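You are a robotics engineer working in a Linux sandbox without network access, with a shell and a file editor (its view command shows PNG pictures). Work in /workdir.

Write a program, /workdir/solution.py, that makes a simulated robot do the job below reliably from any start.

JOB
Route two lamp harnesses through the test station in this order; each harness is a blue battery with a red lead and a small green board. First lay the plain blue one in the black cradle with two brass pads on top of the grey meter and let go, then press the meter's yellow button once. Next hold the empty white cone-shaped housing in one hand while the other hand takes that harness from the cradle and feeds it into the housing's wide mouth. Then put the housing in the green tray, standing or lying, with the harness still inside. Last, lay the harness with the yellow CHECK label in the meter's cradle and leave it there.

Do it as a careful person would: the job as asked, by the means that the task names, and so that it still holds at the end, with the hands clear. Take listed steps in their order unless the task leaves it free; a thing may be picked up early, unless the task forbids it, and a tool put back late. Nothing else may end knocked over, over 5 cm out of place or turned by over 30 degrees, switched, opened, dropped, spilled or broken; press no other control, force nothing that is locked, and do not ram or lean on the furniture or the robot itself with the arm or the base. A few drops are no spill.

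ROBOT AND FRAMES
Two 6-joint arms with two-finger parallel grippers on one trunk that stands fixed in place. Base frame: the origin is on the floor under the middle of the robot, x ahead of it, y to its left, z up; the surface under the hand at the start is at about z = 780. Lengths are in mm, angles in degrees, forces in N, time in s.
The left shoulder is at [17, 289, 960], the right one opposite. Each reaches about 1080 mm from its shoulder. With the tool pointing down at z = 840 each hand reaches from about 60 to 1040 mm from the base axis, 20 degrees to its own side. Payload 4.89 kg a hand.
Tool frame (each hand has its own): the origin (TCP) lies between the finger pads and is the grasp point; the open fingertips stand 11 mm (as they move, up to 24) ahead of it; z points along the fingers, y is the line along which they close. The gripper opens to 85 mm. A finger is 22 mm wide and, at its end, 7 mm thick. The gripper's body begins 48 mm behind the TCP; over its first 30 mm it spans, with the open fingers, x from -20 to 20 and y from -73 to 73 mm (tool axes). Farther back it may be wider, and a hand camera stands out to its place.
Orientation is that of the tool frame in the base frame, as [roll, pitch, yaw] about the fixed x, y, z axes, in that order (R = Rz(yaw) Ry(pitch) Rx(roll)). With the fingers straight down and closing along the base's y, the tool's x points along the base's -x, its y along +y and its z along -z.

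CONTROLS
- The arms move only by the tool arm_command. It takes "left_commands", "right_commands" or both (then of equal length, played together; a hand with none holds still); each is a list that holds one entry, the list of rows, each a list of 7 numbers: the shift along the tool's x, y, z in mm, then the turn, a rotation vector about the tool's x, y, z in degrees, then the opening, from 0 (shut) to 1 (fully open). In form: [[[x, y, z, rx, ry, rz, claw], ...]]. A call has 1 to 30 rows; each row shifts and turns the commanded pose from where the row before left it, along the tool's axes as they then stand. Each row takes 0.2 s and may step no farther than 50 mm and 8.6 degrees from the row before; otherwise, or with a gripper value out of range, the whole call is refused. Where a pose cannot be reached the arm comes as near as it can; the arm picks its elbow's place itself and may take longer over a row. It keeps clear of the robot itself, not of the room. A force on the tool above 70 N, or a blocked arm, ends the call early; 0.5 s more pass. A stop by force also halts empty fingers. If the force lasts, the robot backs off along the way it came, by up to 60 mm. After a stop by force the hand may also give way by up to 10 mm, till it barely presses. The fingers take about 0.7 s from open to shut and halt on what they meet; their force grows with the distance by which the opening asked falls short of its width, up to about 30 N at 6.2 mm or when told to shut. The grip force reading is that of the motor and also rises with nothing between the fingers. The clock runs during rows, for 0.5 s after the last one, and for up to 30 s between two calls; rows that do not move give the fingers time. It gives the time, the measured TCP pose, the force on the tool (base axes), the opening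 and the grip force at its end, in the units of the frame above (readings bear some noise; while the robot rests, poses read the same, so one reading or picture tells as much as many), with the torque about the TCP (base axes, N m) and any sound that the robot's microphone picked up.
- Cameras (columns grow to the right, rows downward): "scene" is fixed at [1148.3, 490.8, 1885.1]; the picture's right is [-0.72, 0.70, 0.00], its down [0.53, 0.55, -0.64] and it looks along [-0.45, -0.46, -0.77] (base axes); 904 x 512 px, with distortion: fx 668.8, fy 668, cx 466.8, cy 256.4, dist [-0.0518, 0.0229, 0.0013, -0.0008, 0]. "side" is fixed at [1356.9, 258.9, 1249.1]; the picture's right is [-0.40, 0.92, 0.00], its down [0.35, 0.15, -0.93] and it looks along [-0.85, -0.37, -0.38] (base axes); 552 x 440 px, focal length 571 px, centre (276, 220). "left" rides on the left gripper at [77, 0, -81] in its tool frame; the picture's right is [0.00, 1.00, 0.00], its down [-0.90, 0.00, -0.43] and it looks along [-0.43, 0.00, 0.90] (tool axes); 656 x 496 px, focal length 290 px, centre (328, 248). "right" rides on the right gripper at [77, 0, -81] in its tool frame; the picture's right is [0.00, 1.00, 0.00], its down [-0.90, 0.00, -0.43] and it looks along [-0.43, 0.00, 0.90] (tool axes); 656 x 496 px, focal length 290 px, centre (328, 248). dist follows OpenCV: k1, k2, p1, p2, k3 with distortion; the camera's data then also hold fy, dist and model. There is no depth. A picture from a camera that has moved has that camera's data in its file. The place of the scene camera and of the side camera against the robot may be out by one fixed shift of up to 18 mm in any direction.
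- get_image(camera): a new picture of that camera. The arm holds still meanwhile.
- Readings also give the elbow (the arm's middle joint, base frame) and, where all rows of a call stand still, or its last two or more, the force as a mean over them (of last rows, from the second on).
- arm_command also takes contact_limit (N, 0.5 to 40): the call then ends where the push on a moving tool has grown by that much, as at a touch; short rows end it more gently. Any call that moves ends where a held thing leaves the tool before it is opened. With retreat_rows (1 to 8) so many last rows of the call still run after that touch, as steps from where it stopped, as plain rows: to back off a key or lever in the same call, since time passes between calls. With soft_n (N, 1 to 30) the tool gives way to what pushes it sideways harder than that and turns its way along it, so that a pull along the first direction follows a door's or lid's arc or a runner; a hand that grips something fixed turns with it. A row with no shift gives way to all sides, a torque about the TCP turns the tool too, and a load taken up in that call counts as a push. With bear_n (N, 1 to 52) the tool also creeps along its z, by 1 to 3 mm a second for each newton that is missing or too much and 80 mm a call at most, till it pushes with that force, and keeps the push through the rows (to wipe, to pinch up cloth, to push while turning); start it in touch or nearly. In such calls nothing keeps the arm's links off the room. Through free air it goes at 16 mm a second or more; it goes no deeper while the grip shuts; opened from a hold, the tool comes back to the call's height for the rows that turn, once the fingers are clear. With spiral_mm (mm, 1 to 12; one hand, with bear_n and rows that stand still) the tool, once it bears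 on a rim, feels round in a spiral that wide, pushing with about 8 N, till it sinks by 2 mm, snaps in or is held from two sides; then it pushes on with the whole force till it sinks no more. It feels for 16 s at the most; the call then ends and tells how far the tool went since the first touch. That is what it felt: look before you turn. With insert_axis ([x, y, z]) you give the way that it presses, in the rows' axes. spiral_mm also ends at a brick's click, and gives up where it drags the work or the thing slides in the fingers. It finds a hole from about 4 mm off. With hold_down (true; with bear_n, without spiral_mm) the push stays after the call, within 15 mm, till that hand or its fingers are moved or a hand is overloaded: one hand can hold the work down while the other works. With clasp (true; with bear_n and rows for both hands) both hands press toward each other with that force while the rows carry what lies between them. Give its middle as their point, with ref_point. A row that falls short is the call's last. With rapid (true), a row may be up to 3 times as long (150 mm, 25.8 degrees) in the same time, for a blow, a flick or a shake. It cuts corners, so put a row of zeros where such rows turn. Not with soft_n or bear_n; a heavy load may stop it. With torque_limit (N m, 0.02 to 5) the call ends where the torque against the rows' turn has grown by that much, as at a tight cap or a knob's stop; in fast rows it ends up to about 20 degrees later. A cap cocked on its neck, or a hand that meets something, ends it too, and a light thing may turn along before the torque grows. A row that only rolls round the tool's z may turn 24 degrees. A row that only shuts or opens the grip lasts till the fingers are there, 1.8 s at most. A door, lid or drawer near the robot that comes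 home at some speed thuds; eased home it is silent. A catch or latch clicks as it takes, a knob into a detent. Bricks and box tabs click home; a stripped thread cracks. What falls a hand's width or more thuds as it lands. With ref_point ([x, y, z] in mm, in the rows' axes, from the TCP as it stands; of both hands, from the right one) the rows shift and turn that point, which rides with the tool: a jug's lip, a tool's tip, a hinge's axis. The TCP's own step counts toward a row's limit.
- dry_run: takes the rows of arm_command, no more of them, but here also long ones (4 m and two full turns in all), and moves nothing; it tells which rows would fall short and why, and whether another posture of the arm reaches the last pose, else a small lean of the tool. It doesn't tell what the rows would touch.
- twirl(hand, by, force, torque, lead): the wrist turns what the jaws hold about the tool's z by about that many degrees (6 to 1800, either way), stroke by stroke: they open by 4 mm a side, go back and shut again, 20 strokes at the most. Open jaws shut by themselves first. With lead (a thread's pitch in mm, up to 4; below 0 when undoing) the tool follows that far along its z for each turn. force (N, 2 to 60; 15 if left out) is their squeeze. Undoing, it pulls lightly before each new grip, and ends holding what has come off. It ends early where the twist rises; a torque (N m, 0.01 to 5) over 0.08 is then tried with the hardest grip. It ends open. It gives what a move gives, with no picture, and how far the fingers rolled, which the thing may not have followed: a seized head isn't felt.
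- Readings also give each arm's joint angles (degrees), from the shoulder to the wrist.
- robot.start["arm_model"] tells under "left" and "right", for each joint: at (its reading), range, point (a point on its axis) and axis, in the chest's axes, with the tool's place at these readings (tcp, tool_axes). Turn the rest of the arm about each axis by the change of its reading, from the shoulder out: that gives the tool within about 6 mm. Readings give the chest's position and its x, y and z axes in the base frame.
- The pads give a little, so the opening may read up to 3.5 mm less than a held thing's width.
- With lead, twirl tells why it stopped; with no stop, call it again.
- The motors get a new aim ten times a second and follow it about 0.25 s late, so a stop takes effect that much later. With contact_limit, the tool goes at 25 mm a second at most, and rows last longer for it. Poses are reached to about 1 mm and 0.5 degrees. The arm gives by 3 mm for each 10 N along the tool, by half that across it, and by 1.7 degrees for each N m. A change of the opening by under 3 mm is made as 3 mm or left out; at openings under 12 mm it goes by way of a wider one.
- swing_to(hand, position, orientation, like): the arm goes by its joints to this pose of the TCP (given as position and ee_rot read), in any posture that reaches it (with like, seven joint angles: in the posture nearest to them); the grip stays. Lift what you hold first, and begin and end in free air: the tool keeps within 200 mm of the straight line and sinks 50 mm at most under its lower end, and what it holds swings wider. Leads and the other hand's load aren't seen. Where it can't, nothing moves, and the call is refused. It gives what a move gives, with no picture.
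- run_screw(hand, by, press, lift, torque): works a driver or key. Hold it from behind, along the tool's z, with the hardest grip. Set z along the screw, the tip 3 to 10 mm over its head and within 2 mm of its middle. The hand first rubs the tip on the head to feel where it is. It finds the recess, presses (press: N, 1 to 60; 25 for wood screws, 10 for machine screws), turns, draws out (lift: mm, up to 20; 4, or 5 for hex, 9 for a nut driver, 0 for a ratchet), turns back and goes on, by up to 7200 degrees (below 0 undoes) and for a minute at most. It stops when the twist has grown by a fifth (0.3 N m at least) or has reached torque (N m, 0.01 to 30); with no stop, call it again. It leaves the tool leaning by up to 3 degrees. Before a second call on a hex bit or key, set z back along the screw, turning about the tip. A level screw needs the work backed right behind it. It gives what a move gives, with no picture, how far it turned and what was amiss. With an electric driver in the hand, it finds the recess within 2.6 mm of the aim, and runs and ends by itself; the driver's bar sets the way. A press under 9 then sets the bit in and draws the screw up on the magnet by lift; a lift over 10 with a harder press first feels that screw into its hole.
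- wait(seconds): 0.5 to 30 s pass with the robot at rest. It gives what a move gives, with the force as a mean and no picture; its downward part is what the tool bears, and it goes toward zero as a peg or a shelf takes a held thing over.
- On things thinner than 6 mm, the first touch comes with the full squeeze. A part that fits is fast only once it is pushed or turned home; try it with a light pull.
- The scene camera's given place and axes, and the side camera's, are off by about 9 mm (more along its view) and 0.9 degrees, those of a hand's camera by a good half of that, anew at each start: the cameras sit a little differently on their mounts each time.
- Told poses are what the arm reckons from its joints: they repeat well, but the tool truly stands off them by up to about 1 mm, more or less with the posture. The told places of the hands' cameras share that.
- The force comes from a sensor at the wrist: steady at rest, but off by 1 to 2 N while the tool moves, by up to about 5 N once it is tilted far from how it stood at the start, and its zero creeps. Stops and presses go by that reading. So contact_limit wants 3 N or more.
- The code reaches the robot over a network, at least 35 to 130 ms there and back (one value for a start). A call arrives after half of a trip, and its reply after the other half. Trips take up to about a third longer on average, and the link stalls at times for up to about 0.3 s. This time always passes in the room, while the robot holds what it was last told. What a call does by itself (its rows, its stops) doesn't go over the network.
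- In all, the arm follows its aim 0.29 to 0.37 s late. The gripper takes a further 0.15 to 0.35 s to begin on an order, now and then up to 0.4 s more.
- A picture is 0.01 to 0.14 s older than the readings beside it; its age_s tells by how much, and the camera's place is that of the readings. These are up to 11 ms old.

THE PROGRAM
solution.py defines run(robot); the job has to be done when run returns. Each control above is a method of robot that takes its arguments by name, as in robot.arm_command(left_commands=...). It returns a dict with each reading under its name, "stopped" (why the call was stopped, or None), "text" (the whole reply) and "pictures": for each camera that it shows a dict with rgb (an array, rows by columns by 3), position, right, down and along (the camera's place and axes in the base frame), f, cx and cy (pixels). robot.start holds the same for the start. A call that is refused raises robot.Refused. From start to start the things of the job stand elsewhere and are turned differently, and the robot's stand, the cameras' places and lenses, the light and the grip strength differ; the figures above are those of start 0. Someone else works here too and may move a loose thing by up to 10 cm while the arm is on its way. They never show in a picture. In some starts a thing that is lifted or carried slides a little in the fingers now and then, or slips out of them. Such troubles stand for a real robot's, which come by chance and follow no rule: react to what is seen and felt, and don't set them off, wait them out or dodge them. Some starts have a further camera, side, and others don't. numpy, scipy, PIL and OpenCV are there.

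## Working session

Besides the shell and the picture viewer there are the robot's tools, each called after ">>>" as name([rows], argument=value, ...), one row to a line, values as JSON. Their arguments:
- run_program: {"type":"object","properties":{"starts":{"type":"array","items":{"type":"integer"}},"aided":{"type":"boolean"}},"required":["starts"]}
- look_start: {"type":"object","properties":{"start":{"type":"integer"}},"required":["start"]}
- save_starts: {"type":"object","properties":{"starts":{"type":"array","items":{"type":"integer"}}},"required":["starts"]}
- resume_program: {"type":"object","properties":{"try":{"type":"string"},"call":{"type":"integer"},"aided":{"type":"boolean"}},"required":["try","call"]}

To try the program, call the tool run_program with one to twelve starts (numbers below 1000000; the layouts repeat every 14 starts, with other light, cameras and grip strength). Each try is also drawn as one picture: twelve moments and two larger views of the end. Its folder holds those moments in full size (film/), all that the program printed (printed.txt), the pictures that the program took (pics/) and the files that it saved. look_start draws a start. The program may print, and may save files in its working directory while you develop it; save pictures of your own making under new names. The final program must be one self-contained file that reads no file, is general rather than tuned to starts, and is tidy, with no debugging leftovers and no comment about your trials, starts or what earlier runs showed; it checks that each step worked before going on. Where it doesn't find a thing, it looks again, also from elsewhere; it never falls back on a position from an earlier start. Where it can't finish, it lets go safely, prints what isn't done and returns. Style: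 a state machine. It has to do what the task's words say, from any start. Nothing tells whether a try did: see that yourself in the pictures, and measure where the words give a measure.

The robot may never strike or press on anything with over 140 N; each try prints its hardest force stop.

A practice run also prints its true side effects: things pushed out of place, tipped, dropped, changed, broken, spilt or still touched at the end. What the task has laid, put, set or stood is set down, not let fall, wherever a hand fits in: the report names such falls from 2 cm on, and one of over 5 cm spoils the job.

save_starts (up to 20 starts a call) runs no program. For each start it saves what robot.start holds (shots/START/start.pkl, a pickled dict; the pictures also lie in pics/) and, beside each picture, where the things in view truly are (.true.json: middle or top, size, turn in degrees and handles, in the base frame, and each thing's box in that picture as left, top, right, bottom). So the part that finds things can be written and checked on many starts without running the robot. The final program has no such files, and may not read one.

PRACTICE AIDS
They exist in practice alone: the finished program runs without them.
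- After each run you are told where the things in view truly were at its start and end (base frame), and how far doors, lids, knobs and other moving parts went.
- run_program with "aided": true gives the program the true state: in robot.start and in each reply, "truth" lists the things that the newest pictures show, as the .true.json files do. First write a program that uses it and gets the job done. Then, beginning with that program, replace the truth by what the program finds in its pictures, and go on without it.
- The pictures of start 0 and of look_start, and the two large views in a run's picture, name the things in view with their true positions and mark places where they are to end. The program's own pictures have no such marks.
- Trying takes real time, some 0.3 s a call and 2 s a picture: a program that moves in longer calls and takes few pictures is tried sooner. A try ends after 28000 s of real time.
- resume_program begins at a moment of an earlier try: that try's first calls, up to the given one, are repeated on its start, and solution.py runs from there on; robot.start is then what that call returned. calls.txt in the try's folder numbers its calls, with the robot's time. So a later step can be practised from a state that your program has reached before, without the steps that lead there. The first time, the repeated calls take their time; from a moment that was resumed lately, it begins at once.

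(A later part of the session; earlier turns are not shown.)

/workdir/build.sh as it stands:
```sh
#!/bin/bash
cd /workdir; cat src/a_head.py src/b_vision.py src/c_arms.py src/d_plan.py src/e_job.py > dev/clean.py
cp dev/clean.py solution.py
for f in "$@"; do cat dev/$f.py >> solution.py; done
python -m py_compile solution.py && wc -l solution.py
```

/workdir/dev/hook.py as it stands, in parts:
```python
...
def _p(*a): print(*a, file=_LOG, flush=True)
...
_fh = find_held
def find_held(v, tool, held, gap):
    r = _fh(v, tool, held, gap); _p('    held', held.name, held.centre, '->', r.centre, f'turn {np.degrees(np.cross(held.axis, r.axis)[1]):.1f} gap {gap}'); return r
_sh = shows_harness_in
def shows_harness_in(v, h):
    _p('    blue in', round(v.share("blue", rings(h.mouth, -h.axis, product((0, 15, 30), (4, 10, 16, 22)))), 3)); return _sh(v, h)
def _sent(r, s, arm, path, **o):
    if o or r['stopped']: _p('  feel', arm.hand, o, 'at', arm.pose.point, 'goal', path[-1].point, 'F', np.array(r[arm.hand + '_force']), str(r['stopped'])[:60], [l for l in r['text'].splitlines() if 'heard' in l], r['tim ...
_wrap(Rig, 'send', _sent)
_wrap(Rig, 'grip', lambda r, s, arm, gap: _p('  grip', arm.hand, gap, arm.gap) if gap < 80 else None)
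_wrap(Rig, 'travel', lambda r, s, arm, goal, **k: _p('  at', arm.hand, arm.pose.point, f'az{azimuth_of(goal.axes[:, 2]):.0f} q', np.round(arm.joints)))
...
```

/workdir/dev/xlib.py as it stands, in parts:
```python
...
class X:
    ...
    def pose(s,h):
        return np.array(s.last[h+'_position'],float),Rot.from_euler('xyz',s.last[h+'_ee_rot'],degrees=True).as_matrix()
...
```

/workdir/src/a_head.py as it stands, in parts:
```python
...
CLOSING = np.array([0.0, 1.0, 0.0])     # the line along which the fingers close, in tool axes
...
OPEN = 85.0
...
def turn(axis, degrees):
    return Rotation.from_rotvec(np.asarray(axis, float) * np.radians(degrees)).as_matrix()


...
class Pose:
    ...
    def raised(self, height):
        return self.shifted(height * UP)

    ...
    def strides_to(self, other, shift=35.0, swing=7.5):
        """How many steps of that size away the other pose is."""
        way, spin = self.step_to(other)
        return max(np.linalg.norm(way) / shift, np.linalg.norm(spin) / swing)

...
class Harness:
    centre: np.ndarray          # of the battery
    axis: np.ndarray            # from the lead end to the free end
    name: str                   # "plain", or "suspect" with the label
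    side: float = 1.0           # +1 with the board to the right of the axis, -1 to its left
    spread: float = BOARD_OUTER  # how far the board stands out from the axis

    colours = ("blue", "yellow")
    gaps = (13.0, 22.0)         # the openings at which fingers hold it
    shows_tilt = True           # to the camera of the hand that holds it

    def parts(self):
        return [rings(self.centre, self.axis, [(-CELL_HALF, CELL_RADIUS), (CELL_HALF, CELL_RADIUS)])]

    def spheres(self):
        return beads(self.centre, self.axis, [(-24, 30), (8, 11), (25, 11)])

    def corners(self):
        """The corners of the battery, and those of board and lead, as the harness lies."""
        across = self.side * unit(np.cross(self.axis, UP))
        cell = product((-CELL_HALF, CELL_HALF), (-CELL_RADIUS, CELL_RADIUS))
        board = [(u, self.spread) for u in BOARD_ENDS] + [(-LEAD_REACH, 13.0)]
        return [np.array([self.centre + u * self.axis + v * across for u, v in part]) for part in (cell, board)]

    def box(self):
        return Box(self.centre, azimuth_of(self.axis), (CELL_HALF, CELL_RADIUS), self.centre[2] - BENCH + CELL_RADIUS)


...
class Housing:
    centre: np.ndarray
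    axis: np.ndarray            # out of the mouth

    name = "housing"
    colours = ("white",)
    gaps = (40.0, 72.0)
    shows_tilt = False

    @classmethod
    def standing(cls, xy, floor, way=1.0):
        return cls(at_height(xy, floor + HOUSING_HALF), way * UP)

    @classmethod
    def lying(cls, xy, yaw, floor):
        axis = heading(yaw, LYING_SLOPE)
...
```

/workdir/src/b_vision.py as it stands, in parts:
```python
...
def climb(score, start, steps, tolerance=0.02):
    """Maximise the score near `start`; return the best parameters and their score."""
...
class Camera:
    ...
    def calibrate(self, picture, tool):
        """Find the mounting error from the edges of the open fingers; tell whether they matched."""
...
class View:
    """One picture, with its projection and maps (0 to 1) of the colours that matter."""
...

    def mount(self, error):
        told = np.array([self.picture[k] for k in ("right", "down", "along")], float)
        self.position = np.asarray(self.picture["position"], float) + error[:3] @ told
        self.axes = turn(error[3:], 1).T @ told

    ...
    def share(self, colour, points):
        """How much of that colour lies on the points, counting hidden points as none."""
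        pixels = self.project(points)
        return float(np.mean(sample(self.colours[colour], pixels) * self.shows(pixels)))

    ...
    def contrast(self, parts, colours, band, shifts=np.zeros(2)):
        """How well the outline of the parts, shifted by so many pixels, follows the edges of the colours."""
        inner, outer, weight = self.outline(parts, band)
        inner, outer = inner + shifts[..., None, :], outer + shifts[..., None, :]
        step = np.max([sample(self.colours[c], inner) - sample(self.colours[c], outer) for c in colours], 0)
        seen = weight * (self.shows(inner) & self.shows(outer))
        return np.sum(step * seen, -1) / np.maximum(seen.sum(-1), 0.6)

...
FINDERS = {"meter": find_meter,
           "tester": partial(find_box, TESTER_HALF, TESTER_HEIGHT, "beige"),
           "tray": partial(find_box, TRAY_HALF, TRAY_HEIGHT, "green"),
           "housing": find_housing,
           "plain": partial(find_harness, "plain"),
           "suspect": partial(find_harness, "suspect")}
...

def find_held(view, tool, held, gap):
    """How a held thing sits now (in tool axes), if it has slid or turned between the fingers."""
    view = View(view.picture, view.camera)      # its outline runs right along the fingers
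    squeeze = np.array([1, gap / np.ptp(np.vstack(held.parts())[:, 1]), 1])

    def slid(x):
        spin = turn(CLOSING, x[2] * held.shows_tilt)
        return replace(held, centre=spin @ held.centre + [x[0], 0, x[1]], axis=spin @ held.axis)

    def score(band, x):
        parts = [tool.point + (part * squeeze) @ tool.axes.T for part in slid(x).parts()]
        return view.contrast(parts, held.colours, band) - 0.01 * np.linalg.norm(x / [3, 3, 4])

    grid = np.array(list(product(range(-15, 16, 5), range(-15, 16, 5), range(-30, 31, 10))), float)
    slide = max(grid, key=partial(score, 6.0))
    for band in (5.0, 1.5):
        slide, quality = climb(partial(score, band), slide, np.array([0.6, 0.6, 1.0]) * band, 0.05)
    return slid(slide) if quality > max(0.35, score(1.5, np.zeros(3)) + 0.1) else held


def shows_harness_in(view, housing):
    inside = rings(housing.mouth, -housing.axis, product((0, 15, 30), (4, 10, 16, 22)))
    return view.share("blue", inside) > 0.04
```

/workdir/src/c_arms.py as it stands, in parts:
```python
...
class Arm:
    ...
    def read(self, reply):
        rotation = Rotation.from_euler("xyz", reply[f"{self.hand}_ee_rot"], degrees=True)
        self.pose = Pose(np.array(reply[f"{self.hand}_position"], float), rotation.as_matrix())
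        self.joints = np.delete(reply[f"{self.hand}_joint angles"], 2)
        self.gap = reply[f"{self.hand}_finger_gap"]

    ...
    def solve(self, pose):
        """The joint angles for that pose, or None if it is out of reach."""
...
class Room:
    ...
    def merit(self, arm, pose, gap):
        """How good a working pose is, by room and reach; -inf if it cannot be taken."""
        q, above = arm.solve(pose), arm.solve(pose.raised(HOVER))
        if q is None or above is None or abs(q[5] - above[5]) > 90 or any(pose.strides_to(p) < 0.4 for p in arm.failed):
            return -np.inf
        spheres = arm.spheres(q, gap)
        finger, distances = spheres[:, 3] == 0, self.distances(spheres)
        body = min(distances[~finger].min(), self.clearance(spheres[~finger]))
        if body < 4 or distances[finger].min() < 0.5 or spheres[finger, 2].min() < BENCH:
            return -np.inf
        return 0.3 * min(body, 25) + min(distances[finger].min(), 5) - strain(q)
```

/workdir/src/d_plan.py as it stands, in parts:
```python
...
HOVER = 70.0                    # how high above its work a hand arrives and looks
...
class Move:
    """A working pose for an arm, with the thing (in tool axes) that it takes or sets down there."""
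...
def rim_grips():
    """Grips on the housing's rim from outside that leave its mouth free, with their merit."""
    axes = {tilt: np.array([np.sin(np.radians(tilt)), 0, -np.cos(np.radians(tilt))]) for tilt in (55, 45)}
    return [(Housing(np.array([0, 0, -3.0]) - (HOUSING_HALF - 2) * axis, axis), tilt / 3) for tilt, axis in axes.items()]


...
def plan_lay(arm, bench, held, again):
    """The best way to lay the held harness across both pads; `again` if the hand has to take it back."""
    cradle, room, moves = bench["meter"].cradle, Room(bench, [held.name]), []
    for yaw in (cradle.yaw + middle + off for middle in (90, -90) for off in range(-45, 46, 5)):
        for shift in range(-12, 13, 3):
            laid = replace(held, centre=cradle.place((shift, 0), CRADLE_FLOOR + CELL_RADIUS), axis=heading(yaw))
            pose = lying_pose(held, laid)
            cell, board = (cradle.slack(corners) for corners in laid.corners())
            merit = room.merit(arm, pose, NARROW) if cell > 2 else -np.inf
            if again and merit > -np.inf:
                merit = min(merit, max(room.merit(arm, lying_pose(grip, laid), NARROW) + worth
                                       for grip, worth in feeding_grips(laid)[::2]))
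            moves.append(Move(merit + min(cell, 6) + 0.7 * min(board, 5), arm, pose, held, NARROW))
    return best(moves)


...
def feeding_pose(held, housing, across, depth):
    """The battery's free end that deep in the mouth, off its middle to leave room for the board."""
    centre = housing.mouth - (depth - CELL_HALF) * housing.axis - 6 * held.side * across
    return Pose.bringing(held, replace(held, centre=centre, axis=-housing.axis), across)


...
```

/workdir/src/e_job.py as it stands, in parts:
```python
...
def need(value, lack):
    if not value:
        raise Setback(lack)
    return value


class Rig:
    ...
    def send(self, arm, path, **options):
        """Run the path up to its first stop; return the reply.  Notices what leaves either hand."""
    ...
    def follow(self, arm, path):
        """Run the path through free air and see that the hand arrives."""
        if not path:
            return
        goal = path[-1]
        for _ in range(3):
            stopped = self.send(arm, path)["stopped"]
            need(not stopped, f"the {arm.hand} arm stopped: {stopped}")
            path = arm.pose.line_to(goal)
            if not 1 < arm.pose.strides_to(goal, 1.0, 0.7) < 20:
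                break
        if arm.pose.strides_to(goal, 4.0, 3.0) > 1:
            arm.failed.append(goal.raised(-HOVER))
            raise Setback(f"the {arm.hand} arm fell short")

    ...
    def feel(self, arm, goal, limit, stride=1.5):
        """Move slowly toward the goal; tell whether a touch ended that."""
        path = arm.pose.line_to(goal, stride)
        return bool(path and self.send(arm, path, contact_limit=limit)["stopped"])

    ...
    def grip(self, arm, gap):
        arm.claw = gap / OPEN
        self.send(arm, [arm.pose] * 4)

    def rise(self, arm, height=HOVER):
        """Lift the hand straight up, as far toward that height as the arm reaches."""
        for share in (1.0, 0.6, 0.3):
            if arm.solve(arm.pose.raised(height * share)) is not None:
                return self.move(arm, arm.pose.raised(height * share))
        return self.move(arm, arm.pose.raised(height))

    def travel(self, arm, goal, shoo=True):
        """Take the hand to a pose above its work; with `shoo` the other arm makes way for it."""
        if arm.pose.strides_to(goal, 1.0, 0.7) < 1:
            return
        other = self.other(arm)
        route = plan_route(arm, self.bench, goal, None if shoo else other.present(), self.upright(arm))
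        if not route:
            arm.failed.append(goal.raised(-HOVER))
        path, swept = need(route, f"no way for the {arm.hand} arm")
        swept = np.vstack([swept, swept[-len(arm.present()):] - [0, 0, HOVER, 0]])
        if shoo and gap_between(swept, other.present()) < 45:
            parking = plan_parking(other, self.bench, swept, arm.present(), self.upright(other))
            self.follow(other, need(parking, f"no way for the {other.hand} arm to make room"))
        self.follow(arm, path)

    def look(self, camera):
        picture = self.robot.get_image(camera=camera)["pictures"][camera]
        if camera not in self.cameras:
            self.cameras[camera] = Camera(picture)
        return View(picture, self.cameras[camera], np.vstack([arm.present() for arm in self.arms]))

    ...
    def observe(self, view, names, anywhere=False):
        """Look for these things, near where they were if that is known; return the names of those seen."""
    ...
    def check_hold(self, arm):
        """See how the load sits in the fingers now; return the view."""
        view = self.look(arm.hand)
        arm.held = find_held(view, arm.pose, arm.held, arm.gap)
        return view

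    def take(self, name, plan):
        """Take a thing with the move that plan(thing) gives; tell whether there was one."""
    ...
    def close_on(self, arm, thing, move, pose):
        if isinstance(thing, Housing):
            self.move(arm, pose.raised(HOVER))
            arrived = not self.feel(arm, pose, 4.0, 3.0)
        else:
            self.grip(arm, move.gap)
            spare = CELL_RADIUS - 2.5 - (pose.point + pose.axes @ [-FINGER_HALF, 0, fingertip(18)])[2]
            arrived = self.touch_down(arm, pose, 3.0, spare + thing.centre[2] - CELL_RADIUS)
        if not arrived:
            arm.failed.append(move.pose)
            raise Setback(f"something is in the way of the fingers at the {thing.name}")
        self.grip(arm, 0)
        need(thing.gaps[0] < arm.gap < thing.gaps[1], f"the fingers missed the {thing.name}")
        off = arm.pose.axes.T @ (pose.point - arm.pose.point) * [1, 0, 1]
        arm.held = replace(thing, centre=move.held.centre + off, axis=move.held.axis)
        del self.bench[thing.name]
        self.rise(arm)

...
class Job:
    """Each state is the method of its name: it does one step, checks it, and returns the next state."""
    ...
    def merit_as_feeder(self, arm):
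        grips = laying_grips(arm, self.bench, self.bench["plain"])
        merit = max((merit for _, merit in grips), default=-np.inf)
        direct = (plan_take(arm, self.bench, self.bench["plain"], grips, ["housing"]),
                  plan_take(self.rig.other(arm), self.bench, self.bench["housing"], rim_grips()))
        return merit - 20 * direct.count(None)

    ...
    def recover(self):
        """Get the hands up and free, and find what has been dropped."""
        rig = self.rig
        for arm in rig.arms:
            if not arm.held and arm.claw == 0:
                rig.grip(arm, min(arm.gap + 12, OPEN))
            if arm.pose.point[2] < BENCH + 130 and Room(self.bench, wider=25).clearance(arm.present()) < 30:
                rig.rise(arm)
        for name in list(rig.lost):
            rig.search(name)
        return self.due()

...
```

```bash
cd /workdir; awk '/^FEED/{f=1} /^RECOVER/{if(f)exit} f' runs/010_start2/log.txt | cut -c1-220; echo; awk '/^RECOVER/{c++} c<4' runs/010_start8/log.txt | cut -c1-230 | tail -n +12; ls runs/010_start8/pics | tr '\n' ' ' | sed 's/[0-9a-z_.]*json //g'
```

```text
FEED
 look 66 left
      TRUE in hand plain [ 3.2 -0.4 32.3] -40.0 90
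      TRUE in hand housing [-27.4   0.7  16.7] -180.0 1
    held housing [-28.1   0.   16.6] -> [-28.1   0.   20.4] turn 0.0 gap 62.7
 look 67 right
      TRUE in hand plain [ 3.2 -0.4 32.3] -40.0 90
      TRUE in hand housing [-27.4   0.7  16.7] -180.0 1
    held plain [ 5.5  0.  33.6] -> [ 5.5  0.  33.6] turn 0.0 gap 18.2
  at left [659.7  40.4 885.4] az-80 q [  5.  36. 107. 164.  38. 115.]
  at right [686.7 -76.5 959.8] az100 q [  4.  31.  87. 112.  45. -99.]
 look 71 left
      TRUE in hand plain [ 3.6  0.2 33. ] -170.0 1
      TRUE in hand housing [-27.9   0.6  17.3] 160.0 1
    held housing [-28.1   0.   20.4] -> [-28.1   0.   20.4] turn 0.0 gap 62.7
 look 72 right
      TRUE in hand plain [ 3.6  0.2 33. ] -170.0 1
      TRUE in hand housing [-27.9   0.6  17.3] 160.0 1
    held plain [ 5.5  0.  33.6] -> [ 5.5  0.  33.6] turn 0.0 gap 18.2
  feel right {'contact_limit': 3.0} at [669.2  21.  906.4] goal [669.4  21.2 899.3] F [ 1.5  3.4 -2. ] stopped in row 29 (right hand): the force on the tool change [] 157.3
  grip right 25 24.7
 look 80 left
      TRUE plain [661.0, 42.0, 860.0] 3
      TRUE in hand housing [-27.6   1.2  16.5] 160.0 1
    held housing [-28.1   0.   20.4] -> [-28.1   0.   20.4] turn 0.0 gap 62.7
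    blue in 0.0
!! Setback('the harness is not in the housing')

  at right [ 934.2 -102.2  945.2] az60 q [  6.  56.  46. 120.  66. 130.]
 look 10 right
    meter 0.85 [1004.3  -19.4] 0.2 b[931.6 -64.5]; tester 0.00 --; housing 1.00 [ 968.1 -156.8  816. ] az0 el90
PICK_PLAIN
  at left [708.8 102.  879.6] az-2 q [  20.   37.  108.  188.  102. -168.]
 look 13 left
    tray 0.00 --; housing 0.71 [ 962.9 -155.3  816. ] az0 el90; plain 0.96 [736.1  99.2 789. ] az0 el0 s1 w29; suspect 0.95 --
  grip left 32.0 32.4
  feel left {'contact_limit': 6.0} at [709.2  99.5 821.3] goal [709.1  99.2 821.3] F [-0.3  0.6 -0.9] None [] 34.4
  feel left {'contact_limit': 3.0} at [709.1  98.8 807.9] goal [709.1  99.2 801.3] F [0.6 0.8 0. ] stopped in row 13 (left hand): the force on the tool changed [] 37.5
  grip left 0 18.3
LAY_PLAIN
!! Setback('no way for the left arm')
RECOVER
LAY_PLAIN
  at left [993.9   4.1 935.2] az-60 q [  9.  72.  24. 129.  57. 139.]
 look 27 left
      TRUE in hand plain [ 6.5 -0.7 33.7] -149.0 90
    held plain [ 5.5  0.  33.6] -> [ 5.5  0.  33.6] turn 0.0 gap 18.3
    tray 0.00 --; housing 0.92 [ 967.  -157.4  816. ] az0 el90; suspect 0.00 --
  feel left {'contact_limit': 6.0} at [993.2   4.7 877.2] goal [993.3   4.5 876.9] F [ 1.6  0.9 -0.2] None [] 64.7
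  feel left {'contact_limit': 3.0} at [993.3   5.1 863.5] goal [993.3   4.5 856.9] F [2.  0.7 1.8] stopped in row 13 (left hand): the force on the tool changed [] 67.9
  grip left 27.0 26.7
 look 35 left
    plain 0.97 [1006.6  -21.   845. ] az-57 el-0 s1 w32
PRESS
  at left [929.1 -59.9 939.6] az-60 q [ 15.  66.  30. 122.  66. 141.]
 look 38 left
    meter 0.72 [1003.1  -20.9] -0.5 b[930.  -66.4]; plain 0.60 --
  grip left 0 0.0
  feel left {'contact_limit': 6.0} at [927.5 -61.5 870.3] goal [927.6 -62.2 870.3] F [1.4 1.  1.1] None [] 86.3
  feel left {'contact_limit': 8.0} at [927.5 -61.5 860.7] goal [927.6 -62.2 858.3] F [1.8 0.3 4.9] None ['heard: click'] 89.3
TAKE_HOUSING
  at right [ 968.5 -155.8  919. ] az40 q [  0.  57.  65. 169.  58. 154.]
 look 49 right
    tray 0.00 --; housing 1.00 [ 969.  -156.4  816. ] az0 el90; plain 0.81 [1006.7  -16.9  845. ] az-58 el-0 s1 w32; suspect 0.00 --
  feel right {'contact_limit': 4.0} at [ 970.4 -155.   848.3] goal [ 970.9 -154.8  848.3] F [ 0.  -0.8  0.6] None [] 107.9
  grip right 0 54.9
PICK_TESTED
  at left [992.2   5.3 935.1] az-58 q [  9.  71.  26. 130.  58. 141.]
 look 58 left
      TRUE in hand housing [-28.4   0.8  19.2] 72.0 2
    tray 0.00 --; plain 0.98 [1006.5  -20.7  845. ] az-57 el-0 s1 w32; suspect 0.00 --
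  grip left 32.0 32.1
  feel left {'contact_limit': 6.0} at [992.3   2.3 877.3] goal [991.9   2.1 877.3] F [1.6 0.5 0.3] None [] 127.1
  feel left {'contact_limit': 3.0} at [992.2   2.1 867.3] goal [991.9   2.1 857.3] F [2.2 0.5 2.3] stopped in row 10 (left hand): the force on the tool changed [] 129.7
  feel left {'contact_limit': 6.0} at [992.4   2.4 867.2] goal [991.9   2.1 857.3] F [2.3 0.  2.5] stopped in row 5 (left hand): the force on the tool changed  [] 131.3
!! Setback('something is in the way of the fingers at the plain')
RECOVER
PICK_TESTED
  at left [991.5   4.3 934.8] az-57 q [  8.  70.  32. 140.  55. 144.]
 look 67 left
      TRUE in hand housing [-28.3   0.6  19.3] 72.0 2
    tray 0.00 --; plain 0.96 [1003.5  -22.7  845. ] az-61 el-0 s1 w30; suspect 0.00 --
  grip left 32.0 31.5
  feel left {'contact_limit': 6.0} at [989.    2.7 876.5] goal [989.3   2.7 876.4] F [2.2 0.8 0.4] None [] 142.9
  feel left {'contact_limit': 3.0} at [988.9   3.1 867. ] goal [989.3   2.7 856.4] F [2.2 0.6 2.1] stopped in row 10 (left hand): the force on the tool changed [] 145.6
  feel left {'contact_limit': 6.0} at [988.6   2.8 866.6] goal [989.3   2.7 856.4] F [1.7 1.  3.7] stopped in row 6 (left hand): the force on the tool changed  [] 147.3
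!! Setback('something is in the way of the fingers at the plain')
RECOVER
PICK_TESTED
  at left [989.5   2.1 934.6] az-61 q [  8.  70.  30. 136.  52. 140.]
 look 77 left
      TRUE in hand housing [-28.4   0.8  19.2] 72.0 2
    tray 0.00 --; plain 0.97 [995.6 -24.7 845. ] az-56 el-0 s1 w26; suspect 0.00 --
  at left [997.6 -27.7 931.7] az-56 q [ 11.  76.  16. 127.  60. 145.]
 look 81 left
      TRUE in hand housing [-28.    0.5  19.6] 72.0 2
    tray 0.00 --; plain 1.00 [995.9 -25.2 845. ] az-56 el-0 s1 w26; suspect 0.00 --
  grip left 32.0 32.1
  feel left {'contact_limit': 6.0} at [997.2 -27.9 874.7] goal [997.6 -27.7 873.6] F [2.1 0.8 0.8] None [] 164.1
  feel left {'contact_limit': 3.0} at [997.4 -27.6 860.2] goal [997.6 -27.7 853.6] F [2.1 1.  1.9] stopped in row 13 (left hand): the force on the tool changed [] 167.4
  grip left 0 18.0
  at left [781.5 -41.3 874.6] az-60 q [ 15.  48.  82. 166.  61. 145.]
 look 90 left
      TRUE in hand plain [-11.9  -0.7   8.8] -150.0 87
      TRUE in hand housing [-28.    0.6  19.6] 72.0 2
    held plain [-13.    0.    9.4] -> [-13.    0.    9.4] turn 0.0 gap 18.0
    tray 0.00 --; suspect 0.00 --
  feel left {'contact_limit': 6.0} at [780.4 -42.  816. ] goal [781.3 -42.2 816.8] F [1.8 0.6 0.3] None [] 178.9
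  feel left {'contact_limit': 3.0} at [782.  -41.9 805.8] goal [781.3 -42.2 796.8] F [1.9 0.7 1. ] stopped in row 11 (left hand): the force on the tool changed [] 181.7
  grip left 32.0 32.1
 look 98 left
      TRUE in hand housing [-28.4   1.3  19. ] 72.0 2
    plain 0.97 [779.9 -41.3 789. ] az-61 el-0 s1 w26
PICK_TESTED
  at left [766.5 -17.6 879.5] az-61 q [ 14.  45.  87. 167.  58. 142.]
 look 101 left
      TRUE in hand housing [-28.2   0.7  19.5] 72.0 2
    tray 0.00 --; plain 0.92 [779.3 -40.9 789. ] az-61 el-0 s1 w26; suspect 0.00 --
  grip left 32.0 31.5
  feel left {'contact_limit': 6.0} at [766.4 -16.7 820.8] goal [766.3 -17.2 821.3] F [1.8 1.2 0.9] None [] 198.1
  feel left {'contact_limit': 3.0} at [765.7 -16.4 807.5] goal [766.3 -17.2 801.3] F [1.8 0.5 1.9] stopped in row 13 (left hand): the force on the tool changed [] 201.2
  grip left 0 18.3
FEED
 look 109 right
      TRUE in hand plain [ 6.6 -0.6 33.2] -150.0 90
      TRUE in hand housing [-28.    0.5  19.6] 72.0 2
    held housing [-28.7   0.   18.6] -> [-28.2   0.   21.2] turn 0.0 gap 54.3
 look 110 left
      TRUE in hand plain [ 6.9 -1.5 33.5] -150.0 90
      TRUE in hand housing [-28.    0.5  19.6] 72.0 2
    held plain [ 6.1  0.  33.5] -> [ 3.9  0.  38.5] turn 10.5 gap 18.3
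  at right [659.6  -1.4 886.4] az80 q [  9.  38. 104. 167.  39. 121.]
  at left [676.6 128.9 956.3] az-100 q [  -4.   30.   91.  102.   37. -113.]
 look 114 right
      TRUE in hand plain [ 5.   0.8 33.9] -13.0 11
      TRUE in hand housing [-28.2   0.7  19.3] 112.0 1
    held housing [-28.2   0.   21.2] -> [-28.2   0.   21.2] turn 0.0 gap 54.3
 look 115 left
      TRUE in hand plain [ 5.   0.8 33.9] -13.0 11
      TRUE in hand housing [-28.2   0.7  19.3] 112.0 1
    held plain [ 3.9  0.  38.5] -> [ 3.9  0.  38.5] turn 0.0 gap 18.3
  feel left {'contact_limit': 3.0} at [659.   29.6 907. ] goal [659.   29.8 896.4] F [ 2.7  0.3 -0.1] stopped in row 28 (left hand): the force on the tool changed [] 228.9
  grip left 25 24.9
 look 122 right
      TRUE plain [657.0, 4.0, 856.0] 19
      TRUE in hand housing [-28.3   0.9  19.1] 112.0 1
    held housing [-28.2   0.   21.2] -> [-28.2   0.   21.2] turn 0.0 gap 54.3
    blue in 0.0
!! Setback('the harness is not in the housing')
000_left.png 000_right.png 000_scene.png 000_side.png 001_scene.png 004_left.png 005_left.png 007_right.png 008_right.png 012_right.png 017_left.png 036_left.png 046_left.png 050_left.png 064_right.png 076_left.png 087_left.png 099_left.png 104_left.png 115_left.png 124_left.png 127_left.png 137_right.png 138_left.png 143_right.png 144_left.png 152_right.png 157_left.png 158_scene.png 161_left.png 164_left.png 167_left.png 174_left.png 178_left.png 182_left.png 185_left.png 186_scene.png 189_left.png 193_left.png 198_left.png 203_left.png 207_left.png 211_left.png 214_right.png 225_right.png 
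```

View /workdir/runs/010_start8/film.png

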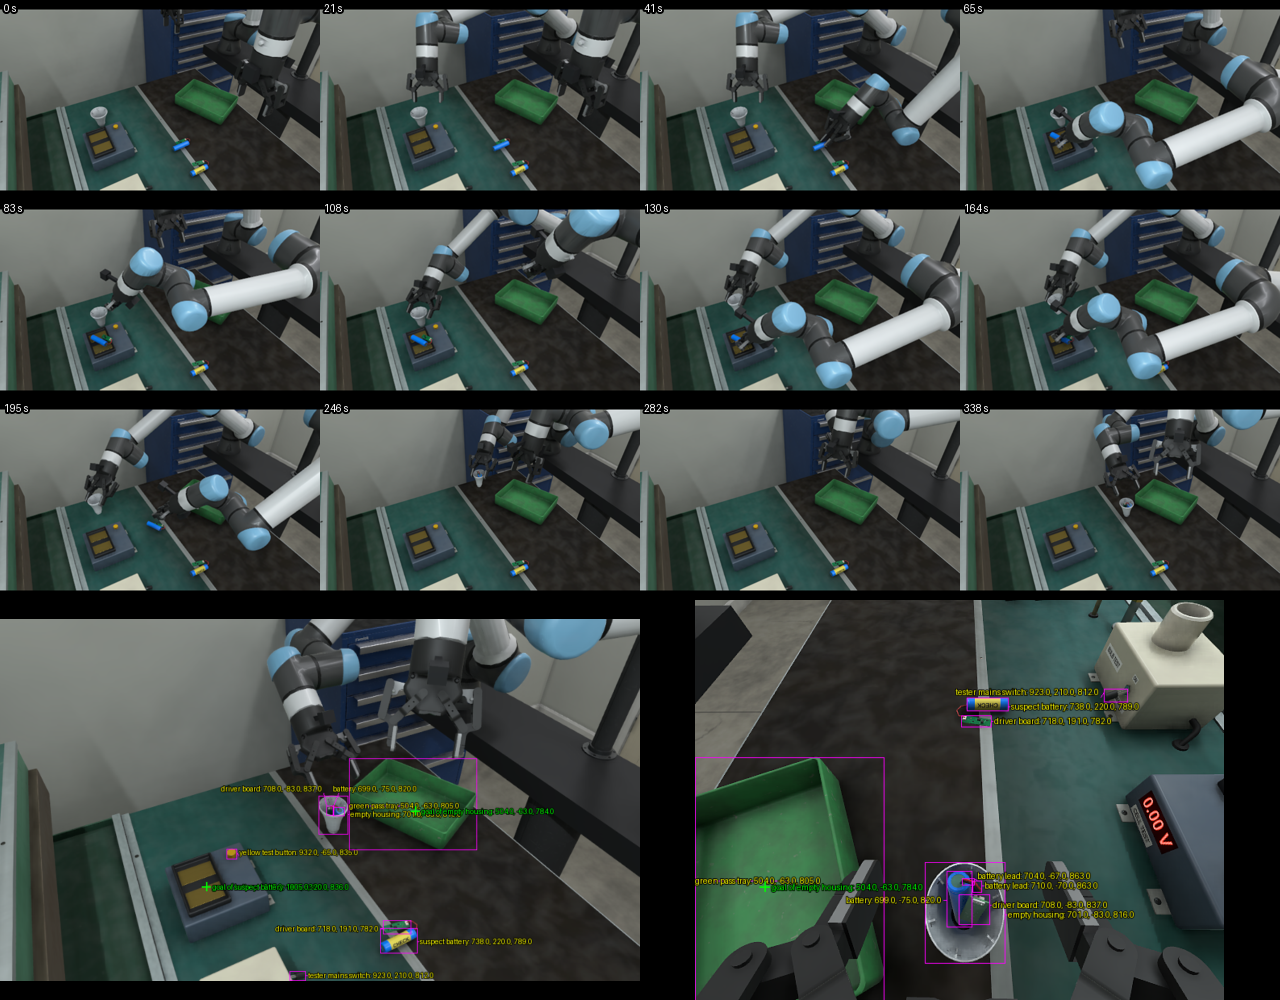

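```bash
cd /workdir; python - <<'E'
s=open('src/b_vision.py').read()
a=s.index('def find_held'); b=s.index('def shows_harness_in')
s=s[:a]+'''def find_held(view, tool, held, gap):
    """How a held thing sits now (in tool axes), or None if it is not to be seen between the fingers."""
    view = view.unmasked()      # its outline runs right along the fingers
    squeeze = np.array([1, gap / np.ptp(np.vstack(held.parts())[:, 1]), 1])

    def slid(x):
        spin = turn(CLOSING, x[3] * held.shows_tilt)
        return replace(held, centre=spin @ held.centre + x[:3] * [1, 0, 1], axis=spin @ held.axis)

    def score(band, x):
        parts = [tool.point + (part * squeeze + x[1] * CLOSING) @ tool.axes.T for part in slid(x).parts()]
        return view.contrast(parts, held.colours, band) - 0.01 * np.linalg.norm(x / [3, 2, 3, 4])

    grid = np.array(list(product(range(-15, 16, 5), [0], range(-15, 16, 5), range(-30, 31, 10))), float)
    slide = max(grid, key=partial(score, 6.0))
    for band in (5.0, 2.0):
        slide, quality = climb(partial(score, band), slide, np.array([0.6, 0.2, 0.6, 1.0]) * band, 0.05)
    unmoved = max(score(2.0, np.array([x, y, 0, 0])) for x, y in product((-1, 0, 1), (-1.6, -0.8, 0, 0.8, 1.6)))
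    if quality < 0.3:
        return None
    return slid(slide) if quality > unmoved + 0.1 else held


'''+s[b:]
s=s.replace('return view.share("blue", inside) > 0.04','return view.unmasked().share("blue", inside) > 0.04')
s=s.replace('''    def mount(self, error):''','''    def unmasked(self):
        return View(self.picture, self.camera)

    def mount(self, error):''')
open('src/b_vision.py','w').write(s)
s=open('src/a_head.py').read()
s=s.replace('''    gaps = (13.0, 22.0)         # the openings at which fingers hold it
''','''    grip = 0.0                  # the opening to ask for
    gaps = (13.0, 22.0)         # the openings at which fingers hold it
''').replace('''    gaps = (40.0, 72.0)
''','''    grip = 61.0                 # the thin rim would not stand the full squeeze
    gaps = (61.9, 72.0)
''')
open('src/a_head.py','w').write(s)
s=open('src/e_job.py').read()
s=s.replace("arm.held = find_held(view, arm.pose, arm.held, arm.gap)","arm.held = find_held(view, arm.pose, arm.held, arm.gap) or arm.held")
s=s.replace("""        self.grip(arm, 0)
        need(thing.gaps""","""        self.grip(arm, thing.grip)
        need(thing.gaps""")
s=s.replace("""        arm.claw = gap / OPEN
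        self.send(arm, [arm.pose] * 4)""","""        if arm.claw != gap / OPEN:
            arm.claw = gap / OPEN
            self.send(arm, [arm.pose] * 4)""")
s=s.replace("if not 1 < arm.pose.strides_to(goal, 1.0, 0.7) < 20:","if not 1 < arm.pose.strides_to(goal, 2.0, 1.2) < 10:")
s=s.replace("if arm.pose.strides_to(goal, 1.0, 0.7) < 1:\n            return","if arm.pose.strides_to(goal, 2.0, 1.2) < 1:\n            return")
s=s.replace("return merit - 20 * direct.count(None)","return merit - 8 * direct.count(None)")
s=s.replace("if not arm.held and arm.claw == 0:","if not arm.held and arm.claw < 1:")
open('src/e_job.py','w').write(s)
s=open('src/c_arms.py').read()
s=s.replace("arm.solve(pose.raised(HOVER))","arm.solve(pose.raised(HOVER + 35))")
open('src/c_arms.py','w').write(s)
s=open('src/d_plan.py').read()
s=s.replace("moves.append(Move(merit + min(cell, 6) + 0.7 * min(board, 5), arm","moves.append(Move(merit + min(cell, 6) + 0.7 * min(board, 5) + min(board, 0), arm").replace("- 6 * held.side","- 6.5 * held.side")
open('src/d_plan.py','w').write(s)
s=open('dev/hook.py').read()
s=s.replace("r = _fh(v, tool, held, gap); _p(","r = _fh(v, tool, held, gap)\n    if r is None: _p('    held NONE', held.name); return r\n    _p(").replace("round(v.share(","round(v.unmasked().share(")
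s=s.replace("_p('  grip', arm.hand, gap, arm.gap)","_p('  grip', arm.hand, gap, arm.gap, _G[0].get(arm.hand + '_grip_force'))").replace("def _sent(r, s, arm, path, **o):\n","_G = [{}]\ndef _sent(r, s, arm, path, **o):\n    _G[0] = r\n")
open('dev/hook.py','w').write(s)
E
cat > dev/sq.py <<'E'

def run(robot):
    j=Job(robot); rig=j.rig
    rig.observe(rig.look("scene"), FINDERS); arm=rig.arms[1]; rig.calibrate(arm); rig.observe(rig.look('right'), FINDERS)
    Housing.gaps=(0,90); Housing.grip=64.
    rig.take('housing',partial(plan_take,arm,j.bench,grips=rim_grips()))
    out=[(64,arm.gap,_G[0]['right_grip_force'])]
    for g in (61,58):
        rig.grip(arm,g); out.append((g,arm.gap,_G[0]['right_grip_force']))
    rig.feel(arm,arm.pose.raised(-60),5,5); rig.feel(arm,arm.pose.raised(-18),3); arm.held=None; rig.grip(arm,85); rig.rise(arm); rig.grip(arm,61); out.append(('empty',arm.gap,_G[0]['right_grip_force']))
    print(out)
E
./build.sh hook sq
```

```text
1540 solution.py
```

>>> run_program(starts=[8,2], aided=true)

```text
start 8: the program ran to its end; ended at 39 s after 16 calls; force stops 0; side effects: none; picture: runs/011_start8/film.png
truly, at the start (base frame, mm): battery middle [738.0, 100.0, 789.0], turned -90.0 degrees; meter cradle top [1005.0, -20.0, 836.0], turned -90.0 degrees; yellow test button middle [932.0, -65.0, 835.0], slid to -0.0 (shut 0.0, open 4.0); empty housing middle [969.0, -158.0, 816.0], turned 72.0 degrees; green pass tray top [504.0, -63.0, 784.0], turned 25.0 degrees; suspect battery middle [738.0, 220.0, 789.0], turned -90.0 degrees; driver board middle [718.0, 191.0, 782.0], turned to -0.0 degrees (shut 0.0, open 170.0); driver board middle [720.0, 77.0, 782.0], turned to -0.0 degrees (shut 0.0, open 170.0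); green pass tray middle [504.0, -63.0, 805.0], turned 25.0 degrees; tester mains switch middle [923.0, 210.0, 812.0], turned to -24.0 degrees (shut -24.0, open 24.0)
truly, at the end (base frame, mm): battery middle [738.0, 100.0, 789.0], turned -90.0 degrees; meter cradle top [1005.0, -20.0, 836.0], turned -90.0 degrees; yellow test button middle [932.0, -65.0, 835.0], slid to -0.0 (shut 0.0, open 4.0); empty housing middle [969.0, -158.0, 816.0], turned 72.0 degrees; green pass tray top [504.0, -63.0, 784.0], turned 25.0 degrees; suspect battery middle [738.0, 220.0, 789.0], turned -90.0 degrees; driver board middle [718.0, 191.0, 782.0], turned to -0.0 degrees (shut 0.0, open 170.0); driver board middle [720.0, 77.0, 782.0], turned to -0.0 degrees (shut 0.0, open 170.0); tester mains switch middle [923.0, 210.0, 812.0], turned to -24.0 degrees (shut -24.0, open 24.0)
truly, parts that move: yellow test button slides from 0 (shut) to 4 (open) mm: -0 at the start, -0 to -0 on the way, -0 at the end; driver board turns from 0 (shut) to 170 (open) degrees: -0 at the start, -0 to -0 on the way, -0 at the end; driver board turns from 0 (shut) to 170 (open) degrees: -0 at the start, -0 to -0 on the way, -0 at the end; tester mains switch turns from -24 (shut) to 24 (open) degrees: -24 at the start, -24 to -24 on the way, -24 at the end
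[(64, 65.7, 3.9), (61, 63.9, 12.3), (58, 62.7, 23.8), ('empty', 61.2, 0.1)]

start 2: the program ran to its end; ended at 37 s after 16 calls; force stops 0; side effects: none; picture: runs/011_start2/film.png
truly, at the start (base frame, mm): battery middle [738.0, 100.0, 789.0], turned -90.0 degrees; meter cradle top [1005.0, -20.0, 836.0], turned -90.0 degrees; yellow test button middle [932.0, -65.0, 835.0], slid to -0.0 (shut 0.0, open 4.0); empty housing middle [811.0, -79.0, 816.0], turned -180.0 degrees; green pass tray top [518.0, -40.0, 784.0], turned 41.0 degrees; suspect battery middle [738.0, 220.0, 789.0], turned -90.0 degrees; driver board middle [718.0, 191.0, 782.0], turned to -0.0 degrees (shut 0.0, open 170.0); green pass tray middle [518.0, -40.0, 805.0], turned 41.0 degrees; driver board middle [720.0, 77.0, 782.0], turned to -0.0 degrees (shut 0.0, open 170.0)
truly, at the end (base frame, mm): battery middle [738.0, 100.0, 789.0], turned -90.0 degrees; meter cradle top [1005.0, -20.0, 836.0], turned -90.0 degrees; yellow test button middle [932.0, -65.0, 835.0], slid to -0.0 (shut 0.0, open 4.0); empty housing middle [812.0, -78.0, 816.0], turned -180.0 degrees; green pass tray top [518.0, -40.0, 784.0], turned 41.0 degrees; suspect battery middle [738.0, 220.0, 789.0], turned -90.0 degrees; driver board middle [720.0, 77.0, 782.0], turned to -0.0 degrees (shut 0.0, open 170.0); battery lead middle [693.0, 92.0, 787.0], turned to 0.2 degrees (shut 0.0, open 110.0); driver board middle [718.0, 191.0, 782.0], turned to -0.0 degrees (shut 0.0, open 170.0); tester mains switch middle [923.0, 210.0, 812.0], turned to -24.0 degrees (shut -24.0, open 24.0); green pass tray middle [518.0, -40.0, 805.0], turned 41.0 degrees
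truly, parts that move: yellow test button slides from 0 (shut) to 4 (open) mm: -0 at the start, -0 to -0 on the way, -0 at the end; driver board turns from 0 (shut) to 170 (open) degrees: -0 at the start, -0 to -0 on the way, -0 at the end; driver board turns from 0 (shut) to 170 (open) degrees: -0 at the start, -0 to -0 on the way, -0 at the end; tester mains switch turns from -24 (shut) to 24 (open) degrees: -24 at the start, -24 to -24 on the way, -24 at the end; battery lead turns from 0 (shut) to 110 (open) degrees: 0.2 at the start, 0.2 to 0.2 on the way, 0.2 at the end
[(64, 65.4, 4.4), (61, 64.2, 10.8), (58, 63.5, 15.3), ('empty', 61.2, 0.1)]
```

```bash
cd /workdir; sed -i 's/gaps = (61.9, 72.0)/gaps = (62.3, 72.0)/' src/a_head.py; ./build.sh hook
```

```text
1529 solution.py
```

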